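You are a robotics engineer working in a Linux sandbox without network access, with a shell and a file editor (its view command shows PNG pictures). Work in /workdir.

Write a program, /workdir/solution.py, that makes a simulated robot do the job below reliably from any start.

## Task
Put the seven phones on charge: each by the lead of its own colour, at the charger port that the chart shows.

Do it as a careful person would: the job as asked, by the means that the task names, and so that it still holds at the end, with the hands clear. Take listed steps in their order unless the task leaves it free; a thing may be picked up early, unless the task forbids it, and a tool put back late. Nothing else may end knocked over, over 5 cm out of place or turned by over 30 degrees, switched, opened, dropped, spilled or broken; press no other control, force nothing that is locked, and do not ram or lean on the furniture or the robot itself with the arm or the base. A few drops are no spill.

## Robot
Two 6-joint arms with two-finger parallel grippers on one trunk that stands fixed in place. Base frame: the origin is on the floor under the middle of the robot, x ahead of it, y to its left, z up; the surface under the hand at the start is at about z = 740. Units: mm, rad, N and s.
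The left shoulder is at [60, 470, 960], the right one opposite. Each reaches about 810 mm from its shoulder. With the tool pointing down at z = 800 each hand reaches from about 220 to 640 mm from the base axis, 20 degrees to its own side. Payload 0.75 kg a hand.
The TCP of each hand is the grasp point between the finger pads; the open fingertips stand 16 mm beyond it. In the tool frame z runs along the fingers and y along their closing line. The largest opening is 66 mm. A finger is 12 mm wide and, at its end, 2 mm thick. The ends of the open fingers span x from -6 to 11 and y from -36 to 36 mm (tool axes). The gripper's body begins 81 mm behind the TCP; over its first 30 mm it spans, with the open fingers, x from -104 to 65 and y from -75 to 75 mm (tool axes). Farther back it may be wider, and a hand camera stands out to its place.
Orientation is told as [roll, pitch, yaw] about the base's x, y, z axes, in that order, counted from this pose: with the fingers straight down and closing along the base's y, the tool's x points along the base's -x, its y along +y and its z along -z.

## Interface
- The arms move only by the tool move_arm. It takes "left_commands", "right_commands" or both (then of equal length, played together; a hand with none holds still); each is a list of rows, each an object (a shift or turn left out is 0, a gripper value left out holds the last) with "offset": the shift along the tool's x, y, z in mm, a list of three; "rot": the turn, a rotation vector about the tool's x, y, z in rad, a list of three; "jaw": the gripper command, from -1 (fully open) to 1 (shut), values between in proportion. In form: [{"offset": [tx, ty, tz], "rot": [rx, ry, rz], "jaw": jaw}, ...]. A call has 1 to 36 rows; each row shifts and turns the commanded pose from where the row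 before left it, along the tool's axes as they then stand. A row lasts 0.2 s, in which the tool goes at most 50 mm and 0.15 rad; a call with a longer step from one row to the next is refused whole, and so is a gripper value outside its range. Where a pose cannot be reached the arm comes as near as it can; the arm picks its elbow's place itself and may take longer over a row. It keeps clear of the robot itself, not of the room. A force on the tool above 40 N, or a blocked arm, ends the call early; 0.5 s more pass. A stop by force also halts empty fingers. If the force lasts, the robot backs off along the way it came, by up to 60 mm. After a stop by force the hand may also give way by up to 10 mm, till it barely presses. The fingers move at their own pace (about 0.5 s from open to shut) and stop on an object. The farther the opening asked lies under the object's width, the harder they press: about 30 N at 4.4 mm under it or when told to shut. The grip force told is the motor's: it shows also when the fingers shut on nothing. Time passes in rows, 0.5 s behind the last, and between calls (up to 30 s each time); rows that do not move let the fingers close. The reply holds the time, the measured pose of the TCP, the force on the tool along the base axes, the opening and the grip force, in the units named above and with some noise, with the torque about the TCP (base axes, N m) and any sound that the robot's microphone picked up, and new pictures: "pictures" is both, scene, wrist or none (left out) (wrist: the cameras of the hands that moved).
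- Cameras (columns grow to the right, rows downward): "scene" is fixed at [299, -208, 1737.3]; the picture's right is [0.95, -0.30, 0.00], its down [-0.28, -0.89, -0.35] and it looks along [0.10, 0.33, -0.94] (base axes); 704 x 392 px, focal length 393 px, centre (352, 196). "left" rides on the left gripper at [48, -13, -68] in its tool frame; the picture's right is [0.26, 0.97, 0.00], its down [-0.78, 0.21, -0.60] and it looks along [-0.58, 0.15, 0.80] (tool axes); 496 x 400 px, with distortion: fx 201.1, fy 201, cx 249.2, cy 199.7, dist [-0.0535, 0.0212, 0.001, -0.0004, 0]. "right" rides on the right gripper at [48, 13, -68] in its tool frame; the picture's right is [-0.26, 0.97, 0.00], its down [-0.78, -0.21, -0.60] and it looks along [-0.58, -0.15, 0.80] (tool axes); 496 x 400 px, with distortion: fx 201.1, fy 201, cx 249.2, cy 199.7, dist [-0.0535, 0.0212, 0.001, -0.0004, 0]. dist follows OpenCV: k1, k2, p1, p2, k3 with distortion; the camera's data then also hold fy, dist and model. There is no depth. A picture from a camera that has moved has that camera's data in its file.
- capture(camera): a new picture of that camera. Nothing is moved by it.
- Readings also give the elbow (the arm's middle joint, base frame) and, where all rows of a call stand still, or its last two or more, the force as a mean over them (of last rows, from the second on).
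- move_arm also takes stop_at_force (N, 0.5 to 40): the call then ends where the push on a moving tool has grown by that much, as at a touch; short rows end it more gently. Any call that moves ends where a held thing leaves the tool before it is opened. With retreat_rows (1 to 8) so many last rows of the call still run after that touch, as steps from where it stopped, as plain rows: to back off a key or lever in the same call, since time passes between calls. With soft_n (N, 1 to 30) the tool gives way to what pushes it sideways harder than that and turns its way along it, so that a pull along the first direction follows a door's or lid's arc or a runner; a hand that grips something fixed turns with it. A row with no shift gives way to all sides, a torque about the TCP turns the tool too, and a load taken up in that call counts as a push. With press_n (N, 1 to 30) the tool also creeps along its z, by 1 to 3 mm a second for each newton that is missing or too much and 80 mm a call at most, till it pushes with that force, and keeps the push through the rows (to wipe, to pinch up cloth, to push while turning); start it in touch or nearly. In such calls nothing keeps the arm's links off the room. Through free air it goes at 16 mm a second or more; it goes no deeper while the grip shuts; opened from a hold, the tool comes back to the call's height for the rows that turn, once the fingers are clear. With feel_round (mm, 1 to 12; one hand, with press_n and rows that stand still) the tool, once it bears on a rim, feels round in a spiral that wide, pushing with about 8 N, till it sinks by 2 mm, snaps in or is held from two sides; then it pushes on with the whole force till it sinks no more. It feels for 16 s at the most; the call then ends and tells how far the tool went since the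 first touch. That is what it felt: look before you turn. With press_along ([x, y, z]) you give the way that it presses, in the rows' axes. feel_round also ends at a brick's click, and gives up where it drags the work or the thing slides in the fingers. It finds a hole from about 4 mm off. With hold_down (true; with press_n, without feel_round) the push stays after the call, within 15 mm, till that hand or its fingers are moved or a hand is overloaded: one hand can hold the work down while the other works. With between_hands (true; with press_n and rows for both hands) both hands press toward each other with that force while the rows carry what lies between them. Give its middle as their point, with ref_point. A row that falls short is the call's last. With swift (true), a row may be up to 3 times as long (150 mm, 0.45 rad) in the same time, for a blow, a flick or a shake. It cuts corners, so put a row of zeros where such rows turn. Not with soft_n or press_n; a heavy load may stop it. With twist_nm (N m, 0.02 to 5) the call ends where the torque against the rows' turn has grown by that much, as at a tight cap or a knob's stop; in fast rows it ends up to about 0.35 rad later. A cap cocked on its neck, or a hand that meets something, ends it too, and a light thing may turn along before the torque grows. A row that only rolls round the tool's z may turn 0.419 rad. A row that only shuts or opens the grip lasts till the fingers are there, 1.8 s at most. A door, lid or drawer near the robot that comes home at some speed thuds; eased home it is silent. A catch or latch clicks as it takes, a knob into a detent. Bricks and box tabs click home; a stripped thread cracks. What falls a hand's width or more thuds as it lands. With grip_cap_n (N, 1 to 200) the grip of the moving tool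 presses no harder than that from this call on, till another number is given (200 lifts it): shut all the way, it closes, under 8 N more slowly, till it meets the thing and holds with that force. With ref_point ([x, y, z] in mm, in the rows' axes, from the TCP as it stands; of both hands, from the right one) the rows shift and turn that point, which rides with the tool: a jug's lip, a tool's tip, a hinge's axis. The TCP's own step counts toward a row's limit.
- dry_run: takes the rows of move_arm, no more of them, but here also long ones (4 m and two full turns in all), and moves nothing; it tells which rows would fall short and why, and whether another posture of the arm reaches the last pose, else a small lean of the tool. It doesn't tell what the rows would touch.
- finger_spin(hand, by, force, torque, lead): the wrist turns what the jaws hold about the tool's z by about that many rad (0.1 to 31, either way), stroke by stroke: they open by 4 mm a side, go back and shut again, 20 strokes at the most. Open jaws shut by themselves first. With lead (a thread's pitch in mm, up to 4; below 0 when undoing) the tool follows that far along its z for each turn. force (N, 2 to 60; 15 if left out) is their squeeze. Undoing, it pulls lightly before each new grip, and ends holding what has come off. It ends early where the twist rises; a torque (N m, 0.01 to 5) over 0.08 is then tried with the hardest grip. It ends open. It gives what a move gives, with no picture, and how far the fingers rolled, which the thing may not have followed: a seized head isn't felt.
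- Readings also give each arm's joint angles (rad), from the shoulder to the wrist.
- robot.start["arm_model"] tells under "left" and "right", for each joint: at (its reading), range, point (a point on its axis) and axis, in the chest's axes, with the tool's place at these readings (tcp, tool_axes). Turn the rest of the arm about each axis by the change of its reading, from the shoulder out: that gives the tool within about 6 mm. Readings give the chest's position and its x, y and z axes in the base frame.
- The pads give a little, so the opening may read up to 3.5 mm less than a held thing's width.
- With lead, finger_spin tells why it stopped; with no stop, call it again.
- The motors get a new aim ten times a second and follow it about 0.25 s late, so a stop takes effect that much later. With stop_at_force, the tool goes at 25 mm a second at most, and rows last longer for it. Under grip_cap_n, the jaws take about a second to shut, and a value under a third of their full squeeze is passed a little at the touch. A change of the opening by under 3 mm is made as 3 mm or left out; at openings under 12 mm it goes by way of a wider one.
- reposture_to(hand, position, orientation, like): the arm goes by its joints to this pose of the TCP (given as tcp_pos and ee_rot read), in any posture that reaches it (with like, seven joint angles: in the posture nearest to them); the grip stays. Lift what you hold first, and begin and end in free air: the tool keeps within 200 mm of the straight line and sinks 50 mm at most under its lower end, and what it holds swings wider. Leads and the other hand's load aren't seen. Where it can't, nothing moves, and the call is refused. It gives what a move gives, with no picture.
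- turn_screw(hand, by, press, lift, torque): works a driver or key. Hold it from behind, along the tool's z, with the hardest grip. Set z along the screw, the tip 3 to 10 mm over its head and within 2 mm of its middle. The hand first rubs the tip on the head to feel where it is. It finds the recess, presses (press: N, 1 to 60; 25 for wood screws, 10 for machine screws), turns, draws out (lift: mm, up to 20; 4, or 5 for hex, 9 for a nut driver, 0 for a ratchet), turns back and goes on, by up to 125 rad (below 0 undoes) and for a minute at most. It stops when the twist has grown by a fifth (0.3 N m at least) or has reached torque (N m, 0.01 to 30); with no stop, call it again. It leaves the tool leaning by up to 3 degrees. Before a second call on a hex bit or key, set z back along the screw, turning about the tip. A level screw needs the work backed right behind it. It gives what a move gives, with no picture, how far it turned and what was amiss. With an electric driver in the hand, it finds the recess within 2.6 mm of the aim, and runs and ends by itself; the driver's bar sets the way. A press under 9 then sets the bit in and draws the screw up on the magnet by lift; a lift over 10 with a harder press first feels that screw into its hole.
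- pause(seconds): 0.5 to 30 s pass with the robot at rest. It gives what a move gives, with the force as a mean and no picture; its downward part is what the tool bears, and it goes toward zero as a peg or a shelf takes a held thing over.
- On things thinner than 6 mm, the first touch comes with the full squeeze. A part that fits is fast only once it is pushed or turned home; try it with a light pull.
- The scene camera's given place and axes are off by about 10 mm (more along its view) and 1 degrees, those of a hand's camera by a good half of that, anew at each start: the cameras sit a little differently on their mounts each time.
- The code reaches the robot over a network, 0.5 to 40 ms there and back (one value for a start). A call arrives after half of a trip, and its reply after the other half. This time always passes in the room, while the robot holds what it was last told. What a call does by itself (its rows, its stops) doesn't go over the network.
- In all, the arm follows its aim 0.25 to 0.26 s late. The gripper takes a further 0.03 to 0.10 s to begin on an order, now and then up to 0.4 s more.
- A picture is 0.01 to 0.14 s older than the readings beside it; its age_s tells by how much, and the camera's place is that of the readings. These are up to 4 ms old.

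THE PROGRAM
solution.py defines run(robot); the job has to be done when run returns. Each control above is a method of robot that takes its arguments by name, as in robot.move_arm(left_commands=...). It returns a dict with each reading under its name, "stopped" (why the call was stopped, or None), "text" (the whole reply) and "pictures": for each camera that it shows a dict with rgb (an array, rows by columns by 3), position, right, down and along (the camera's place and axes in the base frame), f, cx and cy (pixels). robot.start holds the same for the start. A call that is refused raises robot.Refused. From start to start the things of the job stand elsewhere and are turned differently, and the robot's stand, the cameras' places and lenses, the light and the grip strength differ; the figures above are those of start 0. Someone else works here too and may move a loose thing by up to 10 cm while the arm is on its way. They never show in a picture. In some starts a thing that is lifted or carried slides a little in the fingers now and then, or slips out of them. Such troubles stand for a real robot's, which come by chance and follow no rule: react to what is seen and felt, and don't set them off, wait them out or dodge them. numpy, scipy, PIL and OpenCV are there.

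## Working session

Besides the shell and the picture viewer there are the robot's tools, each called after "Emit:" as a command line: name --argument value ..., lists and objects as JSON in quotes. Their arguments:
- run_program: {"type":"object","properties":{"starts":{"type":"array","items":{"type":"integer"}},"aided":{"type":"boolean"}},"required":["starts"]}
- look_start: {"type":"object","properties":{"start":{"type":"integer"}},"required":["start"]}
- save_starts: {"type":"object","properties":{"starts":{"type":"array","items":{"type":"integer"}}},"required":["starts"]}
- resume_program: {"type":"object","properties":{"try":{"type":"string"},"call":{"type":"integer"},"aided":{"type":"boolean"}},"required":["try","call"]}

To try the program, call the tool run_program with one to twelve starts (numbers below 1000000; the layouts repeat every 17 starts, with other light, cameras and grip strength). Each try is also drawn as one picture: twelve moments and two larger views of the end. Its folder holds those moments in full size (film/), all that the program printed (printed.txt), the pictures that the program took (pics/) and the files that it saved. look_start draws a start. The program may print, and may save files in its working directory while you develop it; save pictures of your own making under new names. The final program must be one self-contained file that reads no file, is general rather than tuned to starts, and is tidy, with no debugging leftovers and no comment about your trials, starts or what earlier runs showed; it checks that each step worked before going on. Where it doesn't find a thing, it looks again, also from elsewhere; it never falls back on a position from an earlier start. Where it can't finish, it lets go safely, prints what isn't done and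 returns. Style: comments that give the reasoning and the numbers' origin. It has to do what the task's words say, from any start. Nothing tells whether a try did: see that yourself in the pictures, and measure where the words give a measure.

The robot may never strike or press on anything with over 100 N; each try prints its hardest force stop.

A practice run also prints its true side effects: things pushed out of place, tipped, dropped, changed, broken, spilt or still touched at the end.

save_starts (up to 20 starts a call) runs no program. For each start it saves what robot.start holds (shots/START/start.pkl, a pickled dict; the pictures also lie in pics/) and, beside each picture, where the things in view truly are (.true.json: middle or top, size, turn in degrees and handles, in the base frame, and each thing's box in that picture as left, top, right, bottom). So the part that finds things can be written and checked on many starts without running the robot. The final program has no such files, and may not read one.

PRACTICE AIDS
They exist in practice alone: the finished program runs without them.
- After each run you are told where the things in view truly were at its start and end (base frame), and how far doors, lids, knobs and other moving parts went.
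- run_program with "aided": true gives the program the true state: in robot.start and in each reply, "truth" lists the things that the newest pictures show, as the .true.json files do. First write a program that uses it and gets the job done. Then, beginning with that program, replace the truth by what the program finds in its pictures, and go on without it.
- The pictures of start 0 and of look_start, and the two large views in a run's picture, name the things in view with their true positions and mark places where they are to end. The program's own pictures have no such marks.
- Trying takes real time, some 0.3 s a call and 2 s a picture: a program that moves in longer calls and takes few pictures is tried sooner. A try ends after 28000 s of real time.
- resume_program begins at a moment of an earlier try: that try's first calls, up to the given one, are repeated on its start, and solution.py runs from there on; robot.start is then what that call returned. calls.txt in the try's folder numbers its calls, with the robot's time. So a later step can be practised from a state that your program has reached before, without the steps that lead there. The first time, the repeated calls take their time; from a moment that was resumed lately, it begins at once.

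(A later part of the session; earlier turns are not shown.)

```bash
cd /workdir; cat src/f_job.py | sed -n 1,470p
```

```text
# ---------------------------------------------------------------- the job

# With more lean than 40 degrees the hand's camera would come within 15 mm of the table.
LEANS = np.arange(-10, 41, 5) * DEG
BACKS = (15, 12, 18, 21)  # where to grip a plug's body, in mm behind the shoulder
# Seen from 230 mm above, these spots cover all the table in front of the station.
SURVEY = [np.array([x, y, 0.0]) for x, y in ((-50, 330), (-180, 330), (-180, 110), (-50, 110),
                                             (-50, -110), (-180, -110), (-180, -330), (-50, -330))]
TABLE = np.moveaxis(np.mgrid[-300:80:2, -500:500:2, 3:4][..., 0], 0, -1).astype(float)  # cells of the map
# How to lay down a lead that hangs from the hand, as (way still to go, height) in parts of its length:
# first its lower end touches down, then the cord is drawn out from there.
LAYING = ((0.65, 1), (0.62, 0.83), (0.38, 0.5), (0.1, 0.2), (0, 0.02))
PATIENCE = 7500  # seconds; five times what the job takes if all goes well
MIDDLE = 46  # steps of 5 mm from a plug's shoulder to the middle of the cord
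COMPASS = np.stack([np.cos(np.arange(24) * 15 * DEG), np.sin(np.arange(24) * 15 * DEG), np.zeros(24)], -1)


def cells(points):
    return (points[..., 1::-1] - TABLE[0, 0, 1::-1]) / 2


def ends_of(colour):
    return [End(colour, WIDE), End(colour, NARROW)]


def middle_of(end, pose):
    return pose(-end.plug.length / 2 * X)


def cord_spot(way, k):
    """A pose for gripping a cord at this step of its way; like a plug's, it faces the station more than not."""
    along = way[k + 2] - way[k - 2]
    return Pose(turn(np.arctan(along[1] / (along[0] or 1e-9)) * Z), way[k])


def cord_from(picture, camera, end, pose):
    return trace_cord(picture, camera, end.colour, pose(-(end.plug.length + SLEEVE) * X),
                      pose.heading + np.arange(160, 201, 10) * DEG)


def under(cover, pose, behind, ahead, near, far):
    """What a map holds, at every millimetre, in two strips on either side of a plug's axis."""
    strip = np.mgrid[behind:ahead, near:far, 0:1].reshape(3, -1).T
    return sample(cover, cells(Pose(turn(pose.heading * Z), pose.p)(np.r_[strip, strip * [1, -1, 1]])))


class Job:
    def __init__(self, robot):
        self.arms = [Arm(robot, "left"), Arm(robot, "right")]
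        self.parked = set()
        self.hold = None
        self.chart, self.phones = [], []  # votes
        self.mouths = {}  # end: the mouth that it belongs in
        self.seen = {}  # end: its pose when it was last seen
        self.doubted = []  # (end, place) where a closer look did not bear a sighting out
        self.seated = set()  # ends heard to latch
        self.redone = Counter()  # end: how often it was judged to have left its latch
        self.unlatched = set()  # ends that came out, but may still stick in their mouths
        self.drags = Counter()  # end: how often it was dragged since it was last lifted
        self.lost = set()  # ends that cannot be seen, or not be taken where they lie
        self.current = None  # the lead whose turn it is
        self.beneath = set()  # (lower, upper) for leads that cross
        self.pinned = set()  # loose ends whose cord runs under another lead
        self.untidy = set()  # leads that have to be laid down afresh
        # A map of each lead: 1 where it lies, 0 where it does not, 0.1 where nothing was seen.
        self.leads = {colour: np.full(TABLE.shape[:2], 0.1, np.float32) for colour in COLOURS}
        self.chance = np.random.default_rng(0)

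    # ---- taking turns

    def park(self, arm):
        if arm not in self.parked:
            arm.swing(arm.chain.posture(aim([300, 450 * arm.sign, 1000], 0)))
            self.parked.add(arm)

    def use(self, arm):
        """Both hands work over the same strip of table, so the idle one waits beside its shoulder."""
        self.park(self.arms[arm.side == "left"])
        self.parked.discard(arm)
        return arm

    # ---- getting to know the hands and the station

    def find_mount(self, arm):
        """The black fingers show best against bare table, wide open and half shut."""
        x, y = (400, 400) if arm.side == "left" else (370, -150)
        for dx, dy, dz in ((0, 0, 0), (-30, -60, 20), (0, 50, 40), (-50, 0, 60)):
            arm.swing(arm.chain.posture(aim([x + dx, y + dy, 850 + dz], -20 * DEG)), opening=66, look=True)
            shots = [(arm.picture(), arm.opening)]
            arm.grip(34, look=True)
            mount = fit_mount(arm.side, shots + [(arm.picture(), arm.opening)])
            note('mount', arm.side, mount and mount.minus(nominal_mount(arm.side)) * SC)  #dev
            if mount:
                arm.mount = mount
                return
        raise Trouble(f"the {arm.side} camera does not make out its fingers")

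    def find_station(self, arm):
        y = 150 if arm.side == "left" else 0
        for x, dy, z, lean in ((420, 0, 910, 42), (400, 50, 890, 35), (400, -30, 930, 30), (370, 90, 900, 42)):
            arm.swing(arm.chain.posture(aim([x, y + dy * arm.sign, z], lean * DEG)), opening=66, look=True)
            picture = arm.picture()
            if arm.locate(picture, afresh=True):
                return self.read_labels(arm, picture)
            note('NO LOCK', arm.side)  #dev
        raise Trouble(f"the {arm.side} camera does not find the charger")

    def read_labels(self, arm, picture):
        self.chart += chart_votes(picture, arm.camera)
        self.phones += phone_votes(picture, arm.camera)

    def look_at_station(self, arm, hand):
        if arm.ease(hand) > 0:
            self.use(arm).travel(hand, opening=66, look=True)
            picture = arm.picture()
            c = arm.hand  #dev
            if fit := arm.locate(picture):
                self.read_labels(arm, picture)
            note('  cal', fit and (fit.share, len(fit.seated), arm.hand.minus(c) * SC))  #dev

    def calibrate(self, arm):
        """The joints read degrees wrong; views of the station from several postures tell by how much."""
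        self.find_mount(self.use(arm))
        self.find_station(arm)
        y = 75 if arm.side == "left" else -130
        for x, dy, z, lean, heading in ((-60, 0, 140, 35, 0), (-30, 50, 115, 20, 0), (-80, 80, 100, 15, -20),
                                        (-80, -40, 90, 35, 15), (-70, 0, 70, 35, 0)):
            self.look_at_station(arm, aim([x, y + dy * arm.sign, z], lean * DEG, heading * arm.sign * DEG))
        arm.rise()
        note(arm.state * np.r_[1, 1, 1, [57.3] * 7, SC, SC])  #dev

    def read_chart(self):
        """Gives each plug its mouth, looking again from further places while anything is in doubt."""
        for looks, y in enumerate((0, 120, -120, 220, -220, 60, -60, 170, -170)):
            # Where a fair search leaves one colour unread, it has the number that is left over.
            ports, slots = settle(self.chart, range(1, 8), looks > 4), settle(self.phones, range(7), looks > 4)
            note('chart', ports, slots, len(self.chart), len(self.phones))  #dev
            if ports and slots:
                for colour in COLOURS:
                    self.mouths[End(colour, WIDE)] = port_place(ports[colour])
                    self.mouths[End(colour, NARROW)] = socket_place(slots[colour])
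                return
            self.look_at_station(self.arms[y < -50], aim([-50, y, 140], 25 * DEG))
        raise Trouble("the chart or the phones' colours cannot be read")

    # ---- finding plugs

    def overlook(self, spot, height):
        """A picture from above this spot, by the hand that gets there with least ado."""
        def view(arm, slant):
            # With the fingers 8 degrees back from the line of sight, they hide nothing near the spot.
            hand = aim([0, 0, 0], (slant - 8) * DEG)
            hand = hand.shifted(spot + height * (turn(-slant * DEG * Y) @ Z) - hand(arm.mount.p))
            hand = hand.shifted(max(ROAM_Z - hand(FINGERTIP)[:, 2].min(), 0) * Z)
            return min(arm.ease(hand), 8) - 3 * (arm in self.parked) - slant / 8, arm, hand

        _, arm, hand = max((view(arm, slant) for arm in self.arms for slant in (0, 10, 20, 30, 40)), key=lambda v: v[0])
        self.use(arm).travel(hand, opening=66, look=True)
        picture = arm.picture()
        arm.locate(picture)
        uv, shown = table_view(picture, arm.camera, TABLE, steep=0.6)
        for colour, cover in self.leads.items():
            cover[shown] = sample(lead_likeness(picture, colour), uv[shown]) > 0
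        return arm, picture

    def sightings(self, arm, picture, colour, around, level=0.0):
        """Loose plugs of this colour."""
        plugged = [arm.camera.inv()(body_corners(end.plug, 3.0) + self.mouths[end])
                   for end in self.seated if end.colour == colour]
        kinds = [plug for plug in (WIDE, NARROW) if End(colour, plug) not in self.seated]
        return spot_plugs(picture, arm.camera, colour, kinds, around, level, picture.cover(plugged))

    def survey(self):
        """Maps the leads and finds the loose plugs."""
        best = {}
        for spot in SURVEY:
            arm, picture = self.overlook(spot, 230)
            mosaic(arm, picture, spot is SURVEY[0], spot is SURVEY[-1])  #dev
            for colour in filter(self.loose, COLOURS):
                for one in self.sightings(arm, picture, colour, spot):
                    end = End(colour, one.plug)
                    if one.score > best.get(end, 0):
                        best[end], self.seen[end] = one.score, one.pose
        for end in sorted(self.mouths.keys() - self.seen.keys() - self.lost):
            self.attempt(self.find, end)
        self.beneath, self.pinned = set(), set()
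        for colour in COLOURS:
            if len(self.loose(colour)) == 2 and self.lying(colour) and self.touched_by(colour):
                self.trace_lead(colour)
        note('beneath', *self.beneath, 'pinned', *[e.colour + e.plug.name[0] for e in self.pinned])  #dev
        for end in best: note('  seen', end.colour, end.plug.name, best[end], self.seen[end].p, self.seen[end].heading / DEG)  #dev

    def lying(self, colour):
        """The ends of this lead that are known to lie on the table."""
        return [end for end in self.loose(colour) if end in self.seen and end not in self.lost | self.unlatched]

    def touched_by(self, colour):
        """The other leads that meet this one on the map."""
        near = cv2.dilate(self.leads[colour], np.ones((5, 5))) > 0.5
        # Far from a lead's plugs, what shows of its colour is a blend of others.
        return [other for other in COLOURS if other != colour and (near & (self.leads[other] > 0.5)).any()
                and abs(np.subtract.outer(self.course(colour)[:2], self.course(other)[:2])).min() < 200]

    def trace_lead(self, colour):
        """The lead's way from each loose plug on to beyond its middle; notes what lies on it."""
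        poses, ways = {end: self.seen[end] for end in self.lying(colour)}, []
        spot = np.mean([pose(-160 * X) for pose in poses.values()], 0)
        arm, picture = self.overlook(np.clip(spot, [-235, -400, 0], [-100, 400, 0]), 220)
        for end, pose in poses.items():
            body = pose(-np.arange(2, end.plug.length + SLEEVE - 3, 5)[:, None] * X)
            ways.append(np.r_[body, cord_from(picture, arm.camera, end, pose)][:MIDDLE + 8])
            for other in self.touched_by(colour):
                # A cord is 4 mm thick; a single millimetre of another colour may be a blend.
                if len(covered := crossings(picture, arm.camera, colour, ways[-1], other)) > 1:
                    self.beneath.add((colour, other))
                    if end.plug.length + SLEEVE < covered[-1] and covered[0] < 5 * MIDDLE:
                        self.pinned.add(end)
                    note('  covered', colour, end.plug.name, other, covered[0], covered[-1])  #dev
        traced(picture, arm.camera, np.vstack(ways))  #dev
        return ways

    def stray_cord(self, colour):
        """The longest piece that shows of a cord, for when no plug leads to it."""
        # Other things of its colour are wider than a plug, or small; the cord is the largest thin patch.
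        shown = (self.leads[colour] > 0.5).astype(np.uint8)
        shown &= 1 - cv2.dilate(cv2.erode(shown, np.ones((12, 12))), np.ones((27, 27)))
        _, patches, boxes, _ = cv2.connectedComponentsWithStats(cv2.dilate(shown, np.ones((7, 7))))
        spans = 2 * np.hypot(boxes[1:, 2], boxes[1:, 3])
        if spans.max(initial=0) < 80:
            raise Trouble(f"the {colour} cord is not to be seen")
        lying = TABLE[(patches == 1 + np.argmax(spans)) & (shown > 0)]
        arm, picture = self.overlook(np.r_[self.chance.uniform(-230, -170), np.median(lying[:, 1]), 0], 240)
        way = max((trace_cord(picture, arm.camera, colour, start, np.arange(0, 360, 10) * DEG)
                   for start in self.chance.choice(lying, 4)), key=len)
        way = trace_cord(picture, arm.camera, colour, way[-1], np.arange(0, 360, 10) * DEG)
        traced(picture, arm.camera, way)  #dev
        return way

    def sitting(self, end):
        """How far the plug stands out of its mouth, and its pose if that can be made out."""
        mouth, prior, found, out = self.mouths[end], spread(3, 1, 0.7, 2 * DEG, 3 * DEG, 4 * DEG), [], np.inf
        # Home, just out, swung aside, or hanging by its tip. From above a droop hardly shows, so
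        # that guess has to fit much better than the others.
        guesses = [(0, Pose(p=mouth - 0.5 * X)), (0.07, Pose(p=mouth - 5 * X)),
                   (0.25, Pose(turn(-20 * DEG * Y), mouth - 5 * X))]
        guesses += [(0.15, Pose(turn(side * 20 * DEG * Z), mouth - 3 * X - side * Y)) for side in (-1, 1)]
        for aside in (0, 35, -35):
            arm, picture = self.overlook((mouth - 20 * X + aside * Y) * [1, 1, 0], mouth[2] + 120)
            fits = [fit_plug(picture, arm.camera, *end, guess, prior) for _, guess in guesses]
            fit = fits[np.argmax([one.share - handicap for one, (handicap, _) in zip(fits, guesses)])]
            snap(picture, arm.camera, end.plug, fit.pose)  #dev
            note('  sitting', end.colour, end.plug.name, fit.share, fit.pose.minus(Pose(p=mouth)) * SC, tru(arm.reply, f'{end.plug.name} {end.colour} plug'))  #dev
            if fit.share > 0.6 and shows(picture, arm.camera, *end, fit.pose):
                found.append((mouth[0] - fit.pose.p[0], fit.pose))
                # That a plug is out takes a second view, since pulling at a latched one does harm.
                if found[0][0] < 3.2 or len(found) > 1:
                    break
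            if fits[0].share > 0.35 and shows(picture, arm.camera, *end, Pose(p=mouth)):
                out = 2.5  # under cords; halfway between latched and not
        return min(found, key=lambda finding: finding[0], default=(out, None))

    def unseat(self, end):
        note('UNSEAT', end.colour, end.plug.name)  #dev
        self.seated.remove(end)
        self.unlatched.add(end)
        self.redone[end] += 1

    def audit(self):
        """Finds out which plugs it was that were heard to pop out."""
        missing = max(len(self.seated) - sum(arm.snaps - arm.pops for arm in self.arms), 0)
        hand = min(self.arms, key=lambda arm: arm in self.parked).hand.p
        outs = {}
        # Latched, a body stands 0.6 mm off the face, else at least 4 mm; a slanting view may add 2 mm.
        for end in sorted(self.seated, key=lambda end: (end.colour != self.current, abs(self.mouths[end] - hand)[1])):
            if sum(out > 3.2 for out in outs.values()) < missing:
                outs[end] = self.sitting(end)[0] - 0.7 * self.redone[end]
        for end in sorted(outs, key=outs.get, reverse=True)[:missing]:
            self.unseat(end)

    def review(self):
        """A last look at every mouth: a plug that is levered out by its cord makes no sound."""
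        for end in sorted(self.seated, key=lambda end: self.mouths[end][1]):
            out, pose = self.sitting(end)
            # The play in a socket is good for 7 degrees; a plug that is turned farther gets one fresh start.
            if out > 3.9 or pose and abs(pose.heading) > 11 * DEG and not self.redone[end]:
                self.unseat(end)

    def find(self, end):
        """Looks where the plug last was, then before its lead's port, then all over the table."""
        port = self.mouths[End(end.colour, WIDE)]
        last = middle_of(end, self.seen.get(end, Pose(p=port - 70 * X))) * [1, 1, 0]
        spots = [(last, 170), ((port - 70 * X) * [1, 1, 0], 200)]
        spots += [(spot, 230) for spot in sorted(SURVEY, key=lambda spot: np.linalg.norm(spot - last))]
        best, found = -np.inf, None
        for spot, height in spots:
            # No two looks are quite alike, so that one unlucky sheen or overlap does not come back.
            arm, picture = self.overlook(spot + np.r_[self.chance.uniform(-15, 15, 2), 0], height)
            sightings = self.sightings(arm, picture, end.colour, spot)
            for one in sightings or self.sightings(arm, picture, end.colour, spot, CHARGER_TOP):
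                doubts = sum(who == end and np.linalg.norm(place - one.middle) < 15 for who, place in self.doubted)
                score = one.score - 0.15 * doubts - 0.3 * (one.plug is not end.plug)
                note('  find', spot, one.plug.name, one.score, score, one.pose.p, one.pose.heading / DEG)  #dev
                snap(picture, arm.camera, one.plug, one.pose)  #dev
                if score > best:
                    best, found = score, one.pose
            if best > 0.72:
                break
        if found is None:
            self.lost.add(end)
            raise Trouble("the plug is not to be seen")
        self.lost.discard(end)
        self.seen[end] = found
        # Only a view from straight above tells which cords lie over the plug and which beside it.
        if np.linalg.norm((middle_of(end, found) - spot)[:2]) > 35:
            self.overlook(middle_of(end, found) * [1, 1, 0], 170)
        return found

    def follow_cord(self, end, pose):
        """The first 150 mm of the cord's way from this plug on."""
        arm, picture = self.overlook(np.maximum(pose(-110 * X) * [1, 1, 0], [-190, -400, 0]), 200)
        way = cord_from(picture, arm.camera, end, pose)[:30]
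        traced(picture, arm.camera, way)  #dev
        self.overlook(middle_of(end, pose) * [1, 1, 0], 170)
        return way

    # ---- choosing how to take them

    @property
    def columns(self):
        """What stands firm: charger, rack, and the seated plugs with their sleeves."""
        columns = [(0, CHARGER_DEPTH, -CHARGER_HALF, CHARGER_HALF, CHARGER_TOP),
                   (RACK_X, 220, -RACK_HALF, RACK_HALF, PHONE_TOP)]
        for end in self.seated:
            (x, y, z), plug = self.mouths[end], end.plug
            columns.append((x - plug.length - SLEEVE, x, y - plug.width / 2, y + plug.width / 2, z + plug.height / 2))
        return columns

    def foreign(self, end, pose=None, way=()):
        """A map of all but this plug and its cord's way: 1 for leads that are plugged in, 0.5 for the others."""
        own = np.zeros(TABLE.shape[:2], np.uint8)
        if len(way):
            cv2.polylines(own, [cells(way).round().astype(np.int32)], False, 1, 5)
        if pose:
            x, y, _ = np.moveaxis(Pose(turn(pose.heading * Z), pose.p).inv()(TABLE), -1, 0)
            behind = -x - end.plug.length
            # Colour bleeds by 3 mm, and behind its sleeve the cord may already curve.
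            half = np.where(behind < 4, end.plug.width / 2 + 3.5, 4.5 + 0.3 * np.maximum(behind - SLEEVE, 0))
            own |= (x < end.plug.tongue + 3) & (behind < (SLEEVE + 2 if len(way) else 35)) & (abs(y) < half)
        maps = {**self.leads, end.colour: self.leads[end.colour] * (1 - own)}
        if (wide := End(end.colour, WIDE)) in self.seated:
            # Right over a plug of its own colour, the cord from the port does not show.
            maps[end.colour][(abs(TABLE[..., 1] - self.mouths[wide][1]) < 2.1) & (TABLE[..., 0] > -56)] = 1
        return np.max([cover * (1 if len(self.loose(colour)) < 2 else 0.5) for colour, cover in maps.items()], 0)

    def hemmed(self, end, pose):
        """Whether lifting the plug would take along a cord that lies on it or comes between the fingers."""
        foreign, plug = self.foreign(end, pose), end.plug
        between = (under(foreign, pose, -38, 0, 0.5, plug.width / 2 + GAP + 1) > 0.6).sum()
        on_top = (under(foreign, pose, 2 - plug.length, -2, 0.5, plug.width / 2 - 2) > 0.3).sum()
        note('  hemmed', between, on_top)  #dev
        return max(between, on_top) > 16  # square mm: a piece of cord as long as it is thick

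    def grips(self, plug, pose, foreign):
        """(ease, drawback, grip) for each way to take a plug or a spot of cord without striking anything firm."""
        points, columns = np.r_[hand_points(plug.width + 2 * GAP), hand_points(plug.width - 4)], self.columns
        # Only upright fingers reach a cord on the table with their whole edge.
        backs, liked, span = ((0,), 0, 18) if plug is BARE else (BACKS, 30, 7)
        for back in backs:
            # A cord in the strips where the fingers come down would be pinched too.
            crowded = under(foreign, pose, -back - span, span - back, plug.width / 2 + 2, plug.width / 2 + GAP + 4).mean()
            for arm in self.arms:
                for lean in LEANS:
                    grip = Grip(arm, lean, back)
                    hand = hand_at(plug, pose, grip)
                    if clearance(hand(points) + 3 * Z, columns) > 2 and (ease := arm.ease(hand)) > 0:
                        drawback = 9 * span * crowded + abs(back - backs[0]) / 4 + abs(lean / DEG - liked) / 10
                        yield ease, drawback + self.chance.uniform(0, 0.3), grip

    def ease_at_mouth(self, end, grip):
        """Under 15 degrees of lean the fingers' front edges would meet the charger before the plug is home."""
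        mouth = Pose(p=self.mouths[end])
        return grip.arm.ease(hand_at(end.plug, mouth, grip)) if grip.lean > 14 * DEG else -np.inf

    def direct_grip(self, end, pose):
        """The best grip that takes the plug all the way into its mouth, or None."""
        options = [(min(ease, self.ease_at_mouth(end, grip), 14), drawback, grip)
                   for ease, drawback, grip in self.grips(end.plug, pose, self.foreign(end, pose))]
        best = max((option for option in options if option[0] > 0), key=lambda o: o[0] - o[1], default=None)
        note('  grip', best and (best[0], best[1], best[2].arm.side, best[2].lean / DEG, best[2].back))  #dev
        return best and best[2]

    def free_place(self, end, grip, near):
        """A bare place, not far off, where this grip can lay the plug and one grip can take it home."""
        onward = [other for other in (Grip(arm, lean, 15) for lean in LEANS[::-1] for arm in self.arms)
                  if self.ease_at_mouth(end, other) > 0]
        # Any farther back, most of the cord would hang over the table's edge.
        places = np.mgrid[-180:-49:10, -320:321:10, 0:1].reshape(3, -1).T + end.plug.height / 2 * Z
        middles = places - end.plug.length / 2 * X
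        crowded = sample(cv2.blur(self.foreign(end, self.seen.get(end)), (23, 29)), cells(middles - 5 * X))
        way = np.linalg.norm((places - near)[:, :2], axis=1)
        snared = self.snared(end, middles)
        costs = 25 * crowded + 4 * snared + way / 90 + 10 * (way < 30)
        for other in set(self.loose(end.colour)) & self.seen.keys() - {end}:
            # Laid across its own lead's other leg, a plug twists the cord and is rolled over by it.
            apart = (places[:, 1] - self.seen[other].p[1]) * np.sign(near[1] - self.seen[other].p[1])
            costs += 3 * np.clip((30 - apart) / 20, 0, 1)
        least, best = np.inf, None
        for cost, place in sorted(zip(costs, places), key=lambda option: option[0]):
            if cost < least and grip.arm.ease(hand_at(end.plug, Pose(p=place), grip)) > 2:
                # Once it is let go, the cord's spring may swing the plug by as much as 45 degrees.
                for heading in (-45, 45, -20, 20, 0):
                    swung = Pose(turn(heading * DEG * Z), place)
                    if cost < least and not any(g.arm.ease(hand_at(end.plug, swung, g)) > 3 for g in onward):
                        cost += 2 if end.colour == self.current else 0.3
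                if cost < least:
                    least, best = cost, Pose(p=place)
        note('  place', best and best.p, least, costs.min())  #dev
        return best

    # ---- handling them

    def pick(self, end, pose, grip):
        plug, arm = end.plug, self.use(grip.arm)
        hand = hand_at(plug, pose, grip)
        arm.travel(hand.shifted(ROAM_Z * Z), opening=plug.width + 2 * GAP)
        for height, reach in ((50, 10), (16, 5)):
            arm.go(hand.shifted(height * Z), look=True)
            picture = arm.picture()
            arm.locate(picture)
            fit = fit_plug(picture, arm.camera, *end, pose, spread(4, 4, 2, 5 * DEG, 5 * DEG, 6 * DEG), reach)
            note('  aim', fit.share, len(fit.seated), fit.pose.minus(pose) * SC, fit.pose.p)  #dev
            snap(picture, arm.camera, plug, fit.pose)  #dev
            if not shows(picture, arm.camera, *end, fit.pose) or np.linalg.norm(fit.pose.p - pose.p) > 15:
                self.doubted.append((end, middle_of(end, pose)))
                raise Trouble("the plug is not where it was seen")
            if fit.share > 0.45:
                self.seen[end] = pose = fit.pose
                hand = hand_at(plug, pose, grip)
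        # A finger that lands on a neighbour may yet fit in closer to the plug.
        left, right = under(self.foreign(end, pose), pose, -grip.back - 7, 7 - grip.back,
                            plug.width / 2 + 3, plug.width / 2 + GAP + 4).reshape(2, -1).sum(1)
        for aside in (0, 3, 4.5):
            beside = hand.shifted(np.copysign(aside, right - left) * hand.R[:, 1])
            if aside:
                note('  SIDESTEP', aside, left, right)  #dev
                arm.go(beside.shifted(18 * Z))
            if arm.descend(beside):
                break
        self.shut(end, pose, grip)
        if not self.hold.lie:
            self.doubted += 2 * [(end, middle_of(end, pose))]
            self.let_go()
            raise Trouble("the fingers shut on something else than the plug alone")

    def pick_cord(self, colour, pose, grip):
        arm, hand = self.use(grip.arm), hand_at(BARE, pose, grip)
        arm.travel(hand.shifted(ROAM_Z * Z), opening=BARE.width + 2 * GAP)
        arm.go(hand.shifted(45 * Z), look=True)
        picture = arm.picture()
        arm.locate(picture)
        # A cord that stands off the table was seen out of place; from right above, it is not.
        strip = np.moveaxis(np.mgrid[-8:5:2, -15:16, 0:1][..., 0], 0, -1)
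        like = sample(likeness(picture, colour), picture.pixels(arm.camera.inv()(pose(strip)))).mean(0)
        k = np.argmax(np.convolve(like + 1, [0.2] * 5, "same") - abs(strip[0, :, 1]) / 30)
        note('  cord', k - 15, like[k])  #dev
        if like[k] < -0.3:
            raise Trouble(f"the {colour} cord is not where it was seen")
        pose = pose @ Pose(p=strip[0, k] * Y)
```

```bash
cd /workdir; cat src/f_job.py | sed -n 470,900p
```

```text
        pose = pose @ Pose(p=strip[0, k] * Y)
        arm.go(hand_at(BARE, pose, grip).shifted(16 * Z))
        arm.descend(hand_at(BARE, pose, grip))
        self.shut(End(colour, BARE), pose, grip)
        # The pads press a cord to about 2 mm.
        if not 0.4 < arm.opening < 4.2:
            raise Trouble(f"the fingers did not shut on the {colour} cord alone")

    def unplug(self, end, grip):
        """Takes a plug out of its mouth, by the way that it would go in."""
        arm, pose, aside = self.use(grip.arm), Pose(p=self.mouths[end] - 0.6 * X), self.detour(end) * Y
        hand = hand_at(end.plug, pose, grip)
        arm.travel(hand.shifted(aside + ROAM_Z * Z), opening=end.plug.width + 2 * GAP)
        for shift in (aside + 45 * Z, aside + 15 * Z, 15 * Z):
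            arm.go(hand.shifted(shift), look=True)
            arm.locate(arm.picture())
        arm.descend(hand)
        self.shut(end, pose, grip)
        self.hold.check()
        self.hold.pull()
        arm.nudge(aside)

    def shut(self, end, pose, grip):
        grip.arm.grip(0)
        note('  shut', grip.arm.opening, grip.arm.reply[grip.arm.side + '_grasp_force'], grip.arm.hand.minus(hand_at(end.plug, pose, grip)) * SC)  #dev
        self.hold = Hold(end, grip, pose)

    def let_go(self):
        if self.hold.home:
            self.seated.add(self.hold.end)
            self.seen[self.hold.end] = Pose(p=self.mouths[self.hold.end])
        arm, plug, self.hold = self.hold.arm, self.hold.plug, None
        arm.grip(plug.width + 2 * GAP)
        arm.nudge(-45 * arm.hand.R[:, 2], pace=15)
        arm.rise()

    def put_down(self, place):
        hold = self.hold
        # A low carry disturbs other leads least, but the loops of plugged ones stand off the table.
        way = np.linspace(hold.tip, place.p, 30)
        loops = cv2.dilate(self.foreign(hold.end), np.ones((31, 31)))
        height = CARRY_Z if sample(loops, cells(way)).max() > 0.6 or clearance(way, self.columns) < 15 else 22
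        hold.lift(self.columns, height)
        # A plug that stands on its side tips over when it is let go leaning by more than 30 degrees.
        rolls = self.chance.permutation([-42, 42]) * DEG if hold.askew else []
        note('  lay', hold.lie, height, rolls)  #dev
        hold.lay_down(place, height, rolls)
        self.seen[hold.end] = place
        self.let_go()

    def shift(self, end, pose):
        """Lays a plug that is in the way, turned away or on the other hand's side where it can be taken."""
        options = sorted(self.grips(end.plug, pose, self.foreign(end, pose)), key=lambda o: o[1] - min(o[0], 14))
        for _, _, grip in options[:12]:
            if place := self.free_place(end, grip, pose.p):
                # Cords may have moved since that part of the table was last seen.
                self.overlook(place.p * [1, 1, 0], 200)
                place = self.free_place(end, grip, pose.p) or place
                note('  shift', grip.arm.side, grip.lean / DEG, grip.back)  #dev
                self.pick(end, pose, grip)
                self.drags[end] = 0
                return self.put_down(place)
        self.drag(end, pose)

    def drag_options(self, end, pose, way):
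        """(cost, plug or bare cord, where to take it, where to leave it, grip, where the plug then lies)"""
        foreign = self.foreign(end, pose, way)
        at_fingers, at_plug = cv2.blur(foreign, (11, 11)), cv2.blur(foreign, (17, 23))
        lies, holds = middle_of(end, pose), [(end.plug, pose, 0.0)]
        for k in range(2, len(way) - 2, 2):
            holds.append((BARE, cord_spot(way, k), np.linalg.norm(way[0] - lies) + 5 * k))
        lengths = np.repeat([40, 60, 85, 115], 13)
        steps, parts = lengths[:, None] * np.tile(COMPASS[6:19], (4, 1)), np.linspace(0, 1, 30)[:, None]
        for plug, start, trailing in holds:
            spot = start(-plug.length / 2 * X)
            # The plug follows like a trailer, once the slack is taken up.
            pulled = np.linalg.norm(spot + steps - lies, axis=1) - trailing
            ends_up = lies + unit(spot + steps - lies) * pulled[:, None]
            # A cord that the fingers meet is pushed for all the rest of their way.
            ploughed = (sample(at_fingers, cells(spot + parts[..., None] * steps)) * (1 - parts)).mean(0) * lengths ** 2
            costs = (ploughed / 40 + 60 * sample(at_plug, cells(ends_up)) + 2 * self.snared(end, ends_up)
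                     + (lengths + trailing) / 60 + 2 * (plug is BARE) + 30 * (pulled < 30))
            for other in self.seated.intersection(ends_of(end.colour)):
                # Neither draw the cord taut to the plugged end, nor pinch that end's strand as well.
                costs += 30 * (np.linalg.norm(spot + steps - self.mouths[other], axis=1) + trailing > CORD)
                strands = under(self.leads[end.colour], start, -10, 10, 0.5, 7).mean() / 0.29
                costs += 15 * (plug is BARE) * max(strands - 1.2, 0)
            for ease, drawback, grip in self.grips(plug, start, foreign):
                for k in np.argsort(costs)[:15]:
                    goal = Pose(p=(spot + steps[k] + plug.length / 2 * X) * [1, 1, 0] + plug.height / 2 * Z)
                    yield costs[k] + drawback - min(ease, 8) / 2, plug, start, goal, grip, ends_up[k]

    def drag(self, end, pose):
        """Slides a plug into the open, by its body or its cord; what is not lifted hooks nothing."""
        self.drags[end] += 1
        options = sorted(self.drag_options(end, pose, self.follow_cord(end, pose)), key=lambda option: option[0])
        for cost, plug, start, goal, grip, ends_up in options[:300]:
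            arm, hand = grip.arm, hand_at(plug, goal, grip)
            if arm.ease(hand) > 0 and clearance(hand(hand_points(plug.width + 2 * GAP)), self.columns) > 2:
                break
        else:
            raise Trouble("neither it nor its cord lies where a hand can take it")
        note('  drag', cost, plug.name, start.p, start.heading / DEG, goal.p, ends_up, arm.side, grip.lean / DEG, grip.back)  #dev
        if plug is BARE:
            self.pick_cord(end.colour, start, grip)
        else:
            self.pick(end, start, grip)
        arm.nudge(6 * Z)
        # The joints' friction reads as up to 15 N; much more than that means that something is snagged.
        arm.go(hand.shifted(5 * Z), pace=5, stop_at_force=25)
        self.seen[end] = Pose(p=ends_up + end.plug.length / 2 * X)
        self.let_go()

    def laying(self, arm, length, facing):
        """The hand's way for laying out the current lead, of which this length hangs from the fingers.

        facing: how the fingers are to face, counted from the direction in which the hanging end comes to lie.
        """
        colour, (x, y, _) = self.current, np.moveaxis(TABLE, -1, 0)
        # It must stay on the table and out of the plugged leads' loops; lying on loose ones is the lesser evil.
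        ground = 30.0 * ((x < -290) | (x > -15) | (y < -410) | (y > 450))
        for other in COLOURS.keys() - {colour}:
            ground += 20 * (self.leads[other] > 0.5)
            if not self.loose(other):
                ground = np.maximum(ground, 12 * self.snare(other, End(colour, WIDE), TABLE))
        plugs = np.mgrid[length - 95:length - 20:5, -50:51:5, 0:1].reshape(3, -1).T
        cord = np.mgrid[-10:length - 95:5, -40:41:5, 0:1].reshape(3, -1).T
        ground, goal = ground.astype(np.float32), np.mean(self.course(colour)[2:])

        def cost(place):
            return (sample(ground, cells(place(plugs))).mean() + sample(ground, cells(place(cord))).mean() / 2
                    + abs(place.heading) + abs(place(0.8 * length * X)[1] - goal) / 150)

        places = [Pose(turn(heading * DEG * Z), spot) for heading in range(-90, 91, 15)
                  for spot in np.mgrid[-265:-204:15, -400:441:20, 0:1].reshape(3, -1).T]
        for place in sorted(places, key=cost):
            if cost(place) > 9:
                break
            way = [hand_at(BARE, place @ Pose(turn(facing * Z), ahead * length * X), Grip(arm, 0, 0))
                   .shifted(height * length * Z) for ahead, height in LAYING]
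            if all(arm.ease(hand) > 2 for hand in way):
                note('  laying', arm.side, length, place.p, place.heading / DEG, cost(place))  #dev
                return way
        raise Trouble(f"there is no room to lay the {colour} lead down afresh")

    def lay_out(self, way):
        arm = self.hold.arm
        for end in ends_of(self.hold.end.colour):
            self.seen.pop(end, None)
        arm.travel(way[0], pace=15)
        for hand in way[1:]:
            arm.go(hand, pace=8)
        self.let_go()

    def middle_grips(self, ways, middles):
        """(cost, where to take the cord, grip, steps from its middle)"""
        for way, middle in zip(ways, middles):
            foreign = self.foreign(End(self.current, BARE), None, way)
            for k in range(max(middle - 18, 2), len(way) - 2, 2):
                start = cord_spot(way, k)
                crossed = under(foreign, start, -25, 25, 0, 4).mean()
                for ease, drawback, grip in self.grips(BARE, start, foreign):
                    if not grip.lean and grip.arm.ease(hand_at(BARE, start, grip).shifted(150 * Z)) > 0:
                        yield drawback + 150 * crossed - min(ease, 8) / 2 + abs(k - middle) / 3, start, grip, abs(k - middle)

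    def relay(self):
        """Takes the current lead up by its middle, which draws it out from under others, and lays it on top.

        The cord remembers the U that it first lay in, so it comes down in that shape with both plugs flat.
        """
        ways = self.trace_lead(self.current) if self.lying(self.current) else []
        options = list(self.middle_grips(ways, [MIDDLE] * 2))
        if not options:
            ways = [self.stray_cord(self.current)]
            options = list(self.middle_grips(ways, [len(ways[0]) // 2]))
        if not options:
            raise Trouble(f"the middle of the {self.current} lead is out of reach")
        _, start, grip, off = min(options, key=lambda option: option[0])
        note('  relay', self.current, _, start.p, start.heading / DEG, off, grip.arm.side)  #dev
        # The inside of the bend has to face the plugs again, or the cord would be twisted.
        inside = start.inv()(np.vstack(ways).mean(0))[1]
        way = self.laying(grip.arm, 5 * (MIDDLE + off) + 10, -np.copysign(90 * DEG, inside))
        self.pick_cord(self.current, start, grip)
        grip.arm.nudge(150 * Z, pace=12)
        self.lay_out(way)
        if off < 12:
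            self.untidy.discard(self.current)

    def draw_out(self, end):
        """Unplugs the one end of a tangled lead, and pulls it out far enough for its middle to lie free."""
        self.seated.remove(end)
        try:
            grip = self.direct_grip(end, Pose(p=self.mouths[end]))
            if grip is None:
                raise Trouble("no hand can take it")
            way = self.laying(grip.arm, 330, np.pi)
        finally:
            self.seated.add(end)
        self.unplug(end, grip)
        self.seated.remove(end)
        self.hold.lift(self.columns, 150)
        self.lay_out([hand.shifted(3 * Z) for hand in way])

    def detour(self, end):
        """A phone's cord hangs across the port below it and curves toward its own; go round the other side."""
        for colour, plug in self.seated:
            phone, port = (self.mouths[End(colour, kind)][1] for kind in (NARROW, WIDE))
            if plug is NARROW and end.plug is WIDE and abs(phone - self.mouths[end][1]) < 20:
                # Half a plug, a finger and half a cord make 12 mm; as much again is to spare.
                return phone + np.copysign(24, phone - port) - self.mouths[end][1]
        return 0.0

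    def connect(self, end):
        """One go at getting the plug home, or at least to a better place."""
        pose = sticking = self.sitting(end)[1] if end in self.unlatched else None
        self.unlatched.discard(end)
        if not sticking:
            pose = self.find(end)
            if self.drags[end] < 2 and self.hemmed(end, pose):
                return self.drag(end, pose)
        grip = self.direct_grip(end, pose)
        if grip is None:
            return self.shift(end, pose)
        self.pick(end, pose, grip)
        self.drags[end] = 0
        self.hold.check()
        if sticking:
            self.hold.pull()
        self.hold.lift(self.columns)
        self.hold.check()
        self.seen[end] = Pose(p=self.mouths[end] - 40 * X)
        self.hold.insert(self.mouths[end], self.detour(end))
        self.let_go()

    def recover(self):
        """Lays down what is held, rather than dropping it, and takes the hand out of the way."""
        hold = self.hold
        try:
            if hold and not hold.home and hold.arm.opening > 0.5 and (hold.tip[2] > 14 or hold.askew):
                if hold.plug is BARE:
                    hold.arm.nudge((6 - hold.tip[2]) * Z)
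                elif place := self.free_place(hold.end, hold.grip, hold.tip):
                    self.put_down(place)
        except Exception as trouble:
            print(f"While laying the plug down, {trouble}.")
        try:
            if self.hold:
                self.let_go()
            for arm in set(self.arms) - self.parked:
                arm.rise()
        except Trouble as trouble:
            print(f"While drawing back, {trouble}.")

    # ---- choosing what comes next

    def loose(self, colour):
        return [end for end in ends_of(colour) if end not in self.seated]

    def course(self, colour):
        """Along the station: where this lead's wide and narrow plug lie, and where they go."""
        goals = [self.mouths[end][1] for end in ends_of(colour)]
        return [self.seen[end].p[1] if end in self.seen else goal for end, goal in zip(ends_of(colour), goals)] + goals

    def swapping(self, colour):
        """Whether the ends have to swap sides, going by the way that they face."""
        wide, narrow = (self.seen.get(end, Pose(p=self.mouths[end])) for end in ends_of(colour))
        left = sum(turn(pose.heading * Z) @ Y for pose in (wide, narrow))
        _, _, port, phone = self.course(colour)
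        return (wide.p - narrow.p) @ left * (port - phone) < 0

    def sequence(self, colour):
        """The order of a lead's two ends."""
        wide, narrow, port, phone = self.course(colour)
        # Where the ends have to swap sides the wide one goes first, or its cord would press the phone's
        # cord against the ports. Otherwise the first is the one that leaves the other farther aside.
        if self.swapping(colour) or (port - narrow - wide + phone) * (port - phone) > 0:
            return ends_of(colour)
        return ends_of(colour)[::-1]

    def snare(self, colour, end, places):
        """From 0 to 1: how surely a lead, once plugged in, covers a plug whose middle lies at these places."""
        _, _, port, phone = self.course(colour)
        if end.colour == colour:
            first = self.sequence(colour)[0]
            return (end != first) * np.clip((42 - abs(places[..., 1] - self.mouths[first][1])) / 15, 0, 1)
        # The springy cord settles in a loop 145 mm long, or in a curl at 115 mm where its ends have
        # swapped sides. Either ends in a bend of 30 mm radius that leans toward the phone's side.
        reach = 115 if self.swapping(colour) else 145
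        bend = port + np.copysign(65, phone - port) + (phone - port) / 4
        hull = np.array([[50, port, 0], [-55, port, 0], [50, phone, 0], [30 - reach, bend, 0]]) @ COMPASS.T
        outside = (places @ COMPASS.T - (hull + [[5], [5], [0], [30]]).max(0)).max(-1)
        return np.clip((35 - outside) / 20, 0, 1)

    def trailed(self, end, places):
        """Where a plug's middle gets to when its lead's other end is plugged in."""
        first = self.sequence(end.colour)[0]
        if end == first or first in self.seated:
            return places
        # The cord's spring pushes it up to the charger, unless it lies well to one side.
        drawn = abs(places[..., 1:2] - self.mouths[first][1]) < 75
        return places + drawn * np.maximum(-38 - places[..., :1], 0) * X

    def snared(self, end, places):
        """The same for all leads; those whose turn is yet to come may well come after this plug's."""
        total, trailed = 0, self.trailed(end, places)
        for colour in COLOURS:
            sure = len(self.loose(colour)) < 2 or colour in (self.current, end.colour)
            weight = 1 if sure else 0.2 * (end.colour != self.current)
            total += weight * np.maximum(self.snare(colour, end, places), 0.6 * self.snare(colour, end, trailed))
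        return total

    def covering(self, colour, end):
        """From 0 to 1: how near to this plug the other lead crosses or touches the plug's own."""
        if min(abs(y - self.seen[end].p[1]) for y in self.course(colour)[:2]) > 150:
            return 0.0  # too far off; what shows of its colour here is a blend of others
        zone = np.mgrid[-140:6:2, -14:15:2, 0:1].T
        near = np.clip((zone[..., 0] + 140) / 100, 0, 1)
        found = sample(self.leads[colour], cells(self.seen[end](zone))) > 0.5
        return np.sort(near * found, None)[-8:].mean()

    def hindrance(self, first, later):
        """How much trouble it makes to plug in one lead while another still lies on the table."""
        wide, narrow, port, phone = self.course(first)
        cost = 0.3 * (abs(phone - self.course(later)[2]) < 20)  # its cord would hang over the other's port
        cost += 4 * ((first, later) in self.beneath)  # it would have to be drawn out first
        for end in self.seen.keys() - self.seated:
            middle = middle_of(end, self.seen[end])
            if end.colour == first:
                cost += 2 * self.covering(later, end) * ((later, first) not in self.beneath)
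            elif end.colour == later:
                swept = (middle[1] - (wide + narrow) / 2) * (middle[1] - (port + phone) / 2) < 0
                snared = max(self.snare(first, end, place) for place in (middle, self.trailed(end, middle)))
                cost += (2.5 if end in self.pinned else 1.5) * snared + 0.35 * swept
        return cost

    def order(self, colours):
        """The order in which these leads get least in each other's way."""
        cost = {pair: self.hindrance(*pair) for pair in permutations(colours, 2)}
        order = min(permutations(colours), key=lambda order: sum(cost[pair] for pair in combinations(order, 2)))
        note('order', *order, sum(cost[pair] for pair in combinations(order, 2)), [(a[0] + b[0], round(float(cost[a, b]), 1)) for a, b in combinations(order, 2) if cost[a, b] > 0.5])  #dev
        return order

    def in_the_way(self, end):
        """Whether a loose plug would be covered once the current lead, or its first end, is plugged in."""
        middle = middle_of(end, self.seen[end])
        if end.colour != self.current:
            return self.snare(self.current, end, middle) > 0.5
        if len(self.loose(end.colour)) < 2 or end == self.sequence(end.colour)[0]:
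            return False
        plugged = [colour for colour in COLOURS if colour == end.colour or len(self.loose(colour)) < 2]
        trailed = self.trailed(end, middle)
        return max(self.snare(colour, end, trailed) - (colour != end.colour) * self.snare(colour, end, middle)
                   for colour in plugged) > 0.5

    def clear(self, end):
        pose = self.find(end)
        if self.in_the_way(end):
            (self.drag if self.hemmed(end, pose) else self.shift)(end, pose)

    def make_room(self):
        """Moves plugs that are in the way: the outer ones first, and the lead's own last."""
        middle = np.mean(self.course(self.current)[2:])
        # A plug whose cord runs under another would be wound round that one; it is drawn out later.
        movable = [end for colour in COLOURS if colour == self.current or colour not in self.untidy
                   for end in self.lying(colour) if end not in self.pinned]
        for end in sorted(movable, key=lambda end: (end.colour == self.current, -abs(self.seen[end].p[1] - middle))):
            for _ in range(2):
                if self.in_the_way(end):
                    save_job(self); note('===== room', end.colour, end.plug.name)  #dev
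                    self.attempt(self.clear, end)
                    overview(self, self.seen[end].p[1], 'room ' + end.colour + ' ' + end.plug.name)  #dev

    def attempt(self, action, *ends):
        """Does one thing, and tidies up if it goes wrong. Returns whether it went well."""
        try:
            action(*ends)
            return True
        except Exception as trouble:  # whatever it was, the hand must not be left as it is
            note('TROUBLE', trouble if isinstance(trouble, Trouble) else 'BUG ' + __import__('traceback').format_exc())  #dev
            print("".join(f"The {plug.name} {colour} plug: " for colour, plug in ends) + f"{trouble}.")
            self.recover()
            return False

    def plug_in(self):
        """Both ends go in one after the other, before other leads can bury the second."""
        self.make_room()
        for end in self.sequence(self.current):
            mishaps = 0
            for _ in range(7):
                self.attempt(self.audit)
                if end in self.seated or mishaps > 2 or mishaps and end in self.lost:
                    break
                save_job(self); note('=====', end.colour, end.plug.name, time.process_time())  #dev
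                mishaps += not self.attempt(self.connect, end)
            overview(self, self.mouths[end][1] * .5, end.colour + ' ' + end.plug.name)  #dev
            if end not in self.seated:
                self.untidy.add(self.current)
                return False
        self.untidy.discard(self.current)
        return True

    def prepare(self):
        for arm in self.arms[::-1]:
            self.calibrate(arm)
        self.read_chart()

    def work(self):
        failures, relays = Counter(), Counter()
        while max(arm.reply["clock"] for arm in self.arms) < PATIENCE:
            save_job(self); note('===== survey', time.process_time())  #dev
            self.attempt(self.audit)
            self.attempt(self.survey if any(map(self.loose, COLOURS)) else self.review)
            waiting = [colour for colour in COLOURS if self.loose(colour)]
            if not waiting:
                return
            if CALL[0] > CAP: return  #dev
            # A lead that gives trouble waits until the others are off the table.
            least = min(failures[colour] for colour in waiting)
            self.current = colour = self.order([colour for colour in waiting if failures[colour] == least])[0]
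            if relays[colour] < 4 and (colour in self.untidy or self.pinned.intersection(ends_of(colour))):
                relays[colour] += 1
                seated = self.seated.intersection(ends_of(colour))
                save_job(self); note('===== relay', colour, 'out' if seated else 'x')  #dev
                failures[colour] += not (self.attempt(self.draw_out, *seated) if seated else self.attempt(self.relay))
            else:
                relays[colour] = 0
                failures[colour] += not self.plug_in()
```

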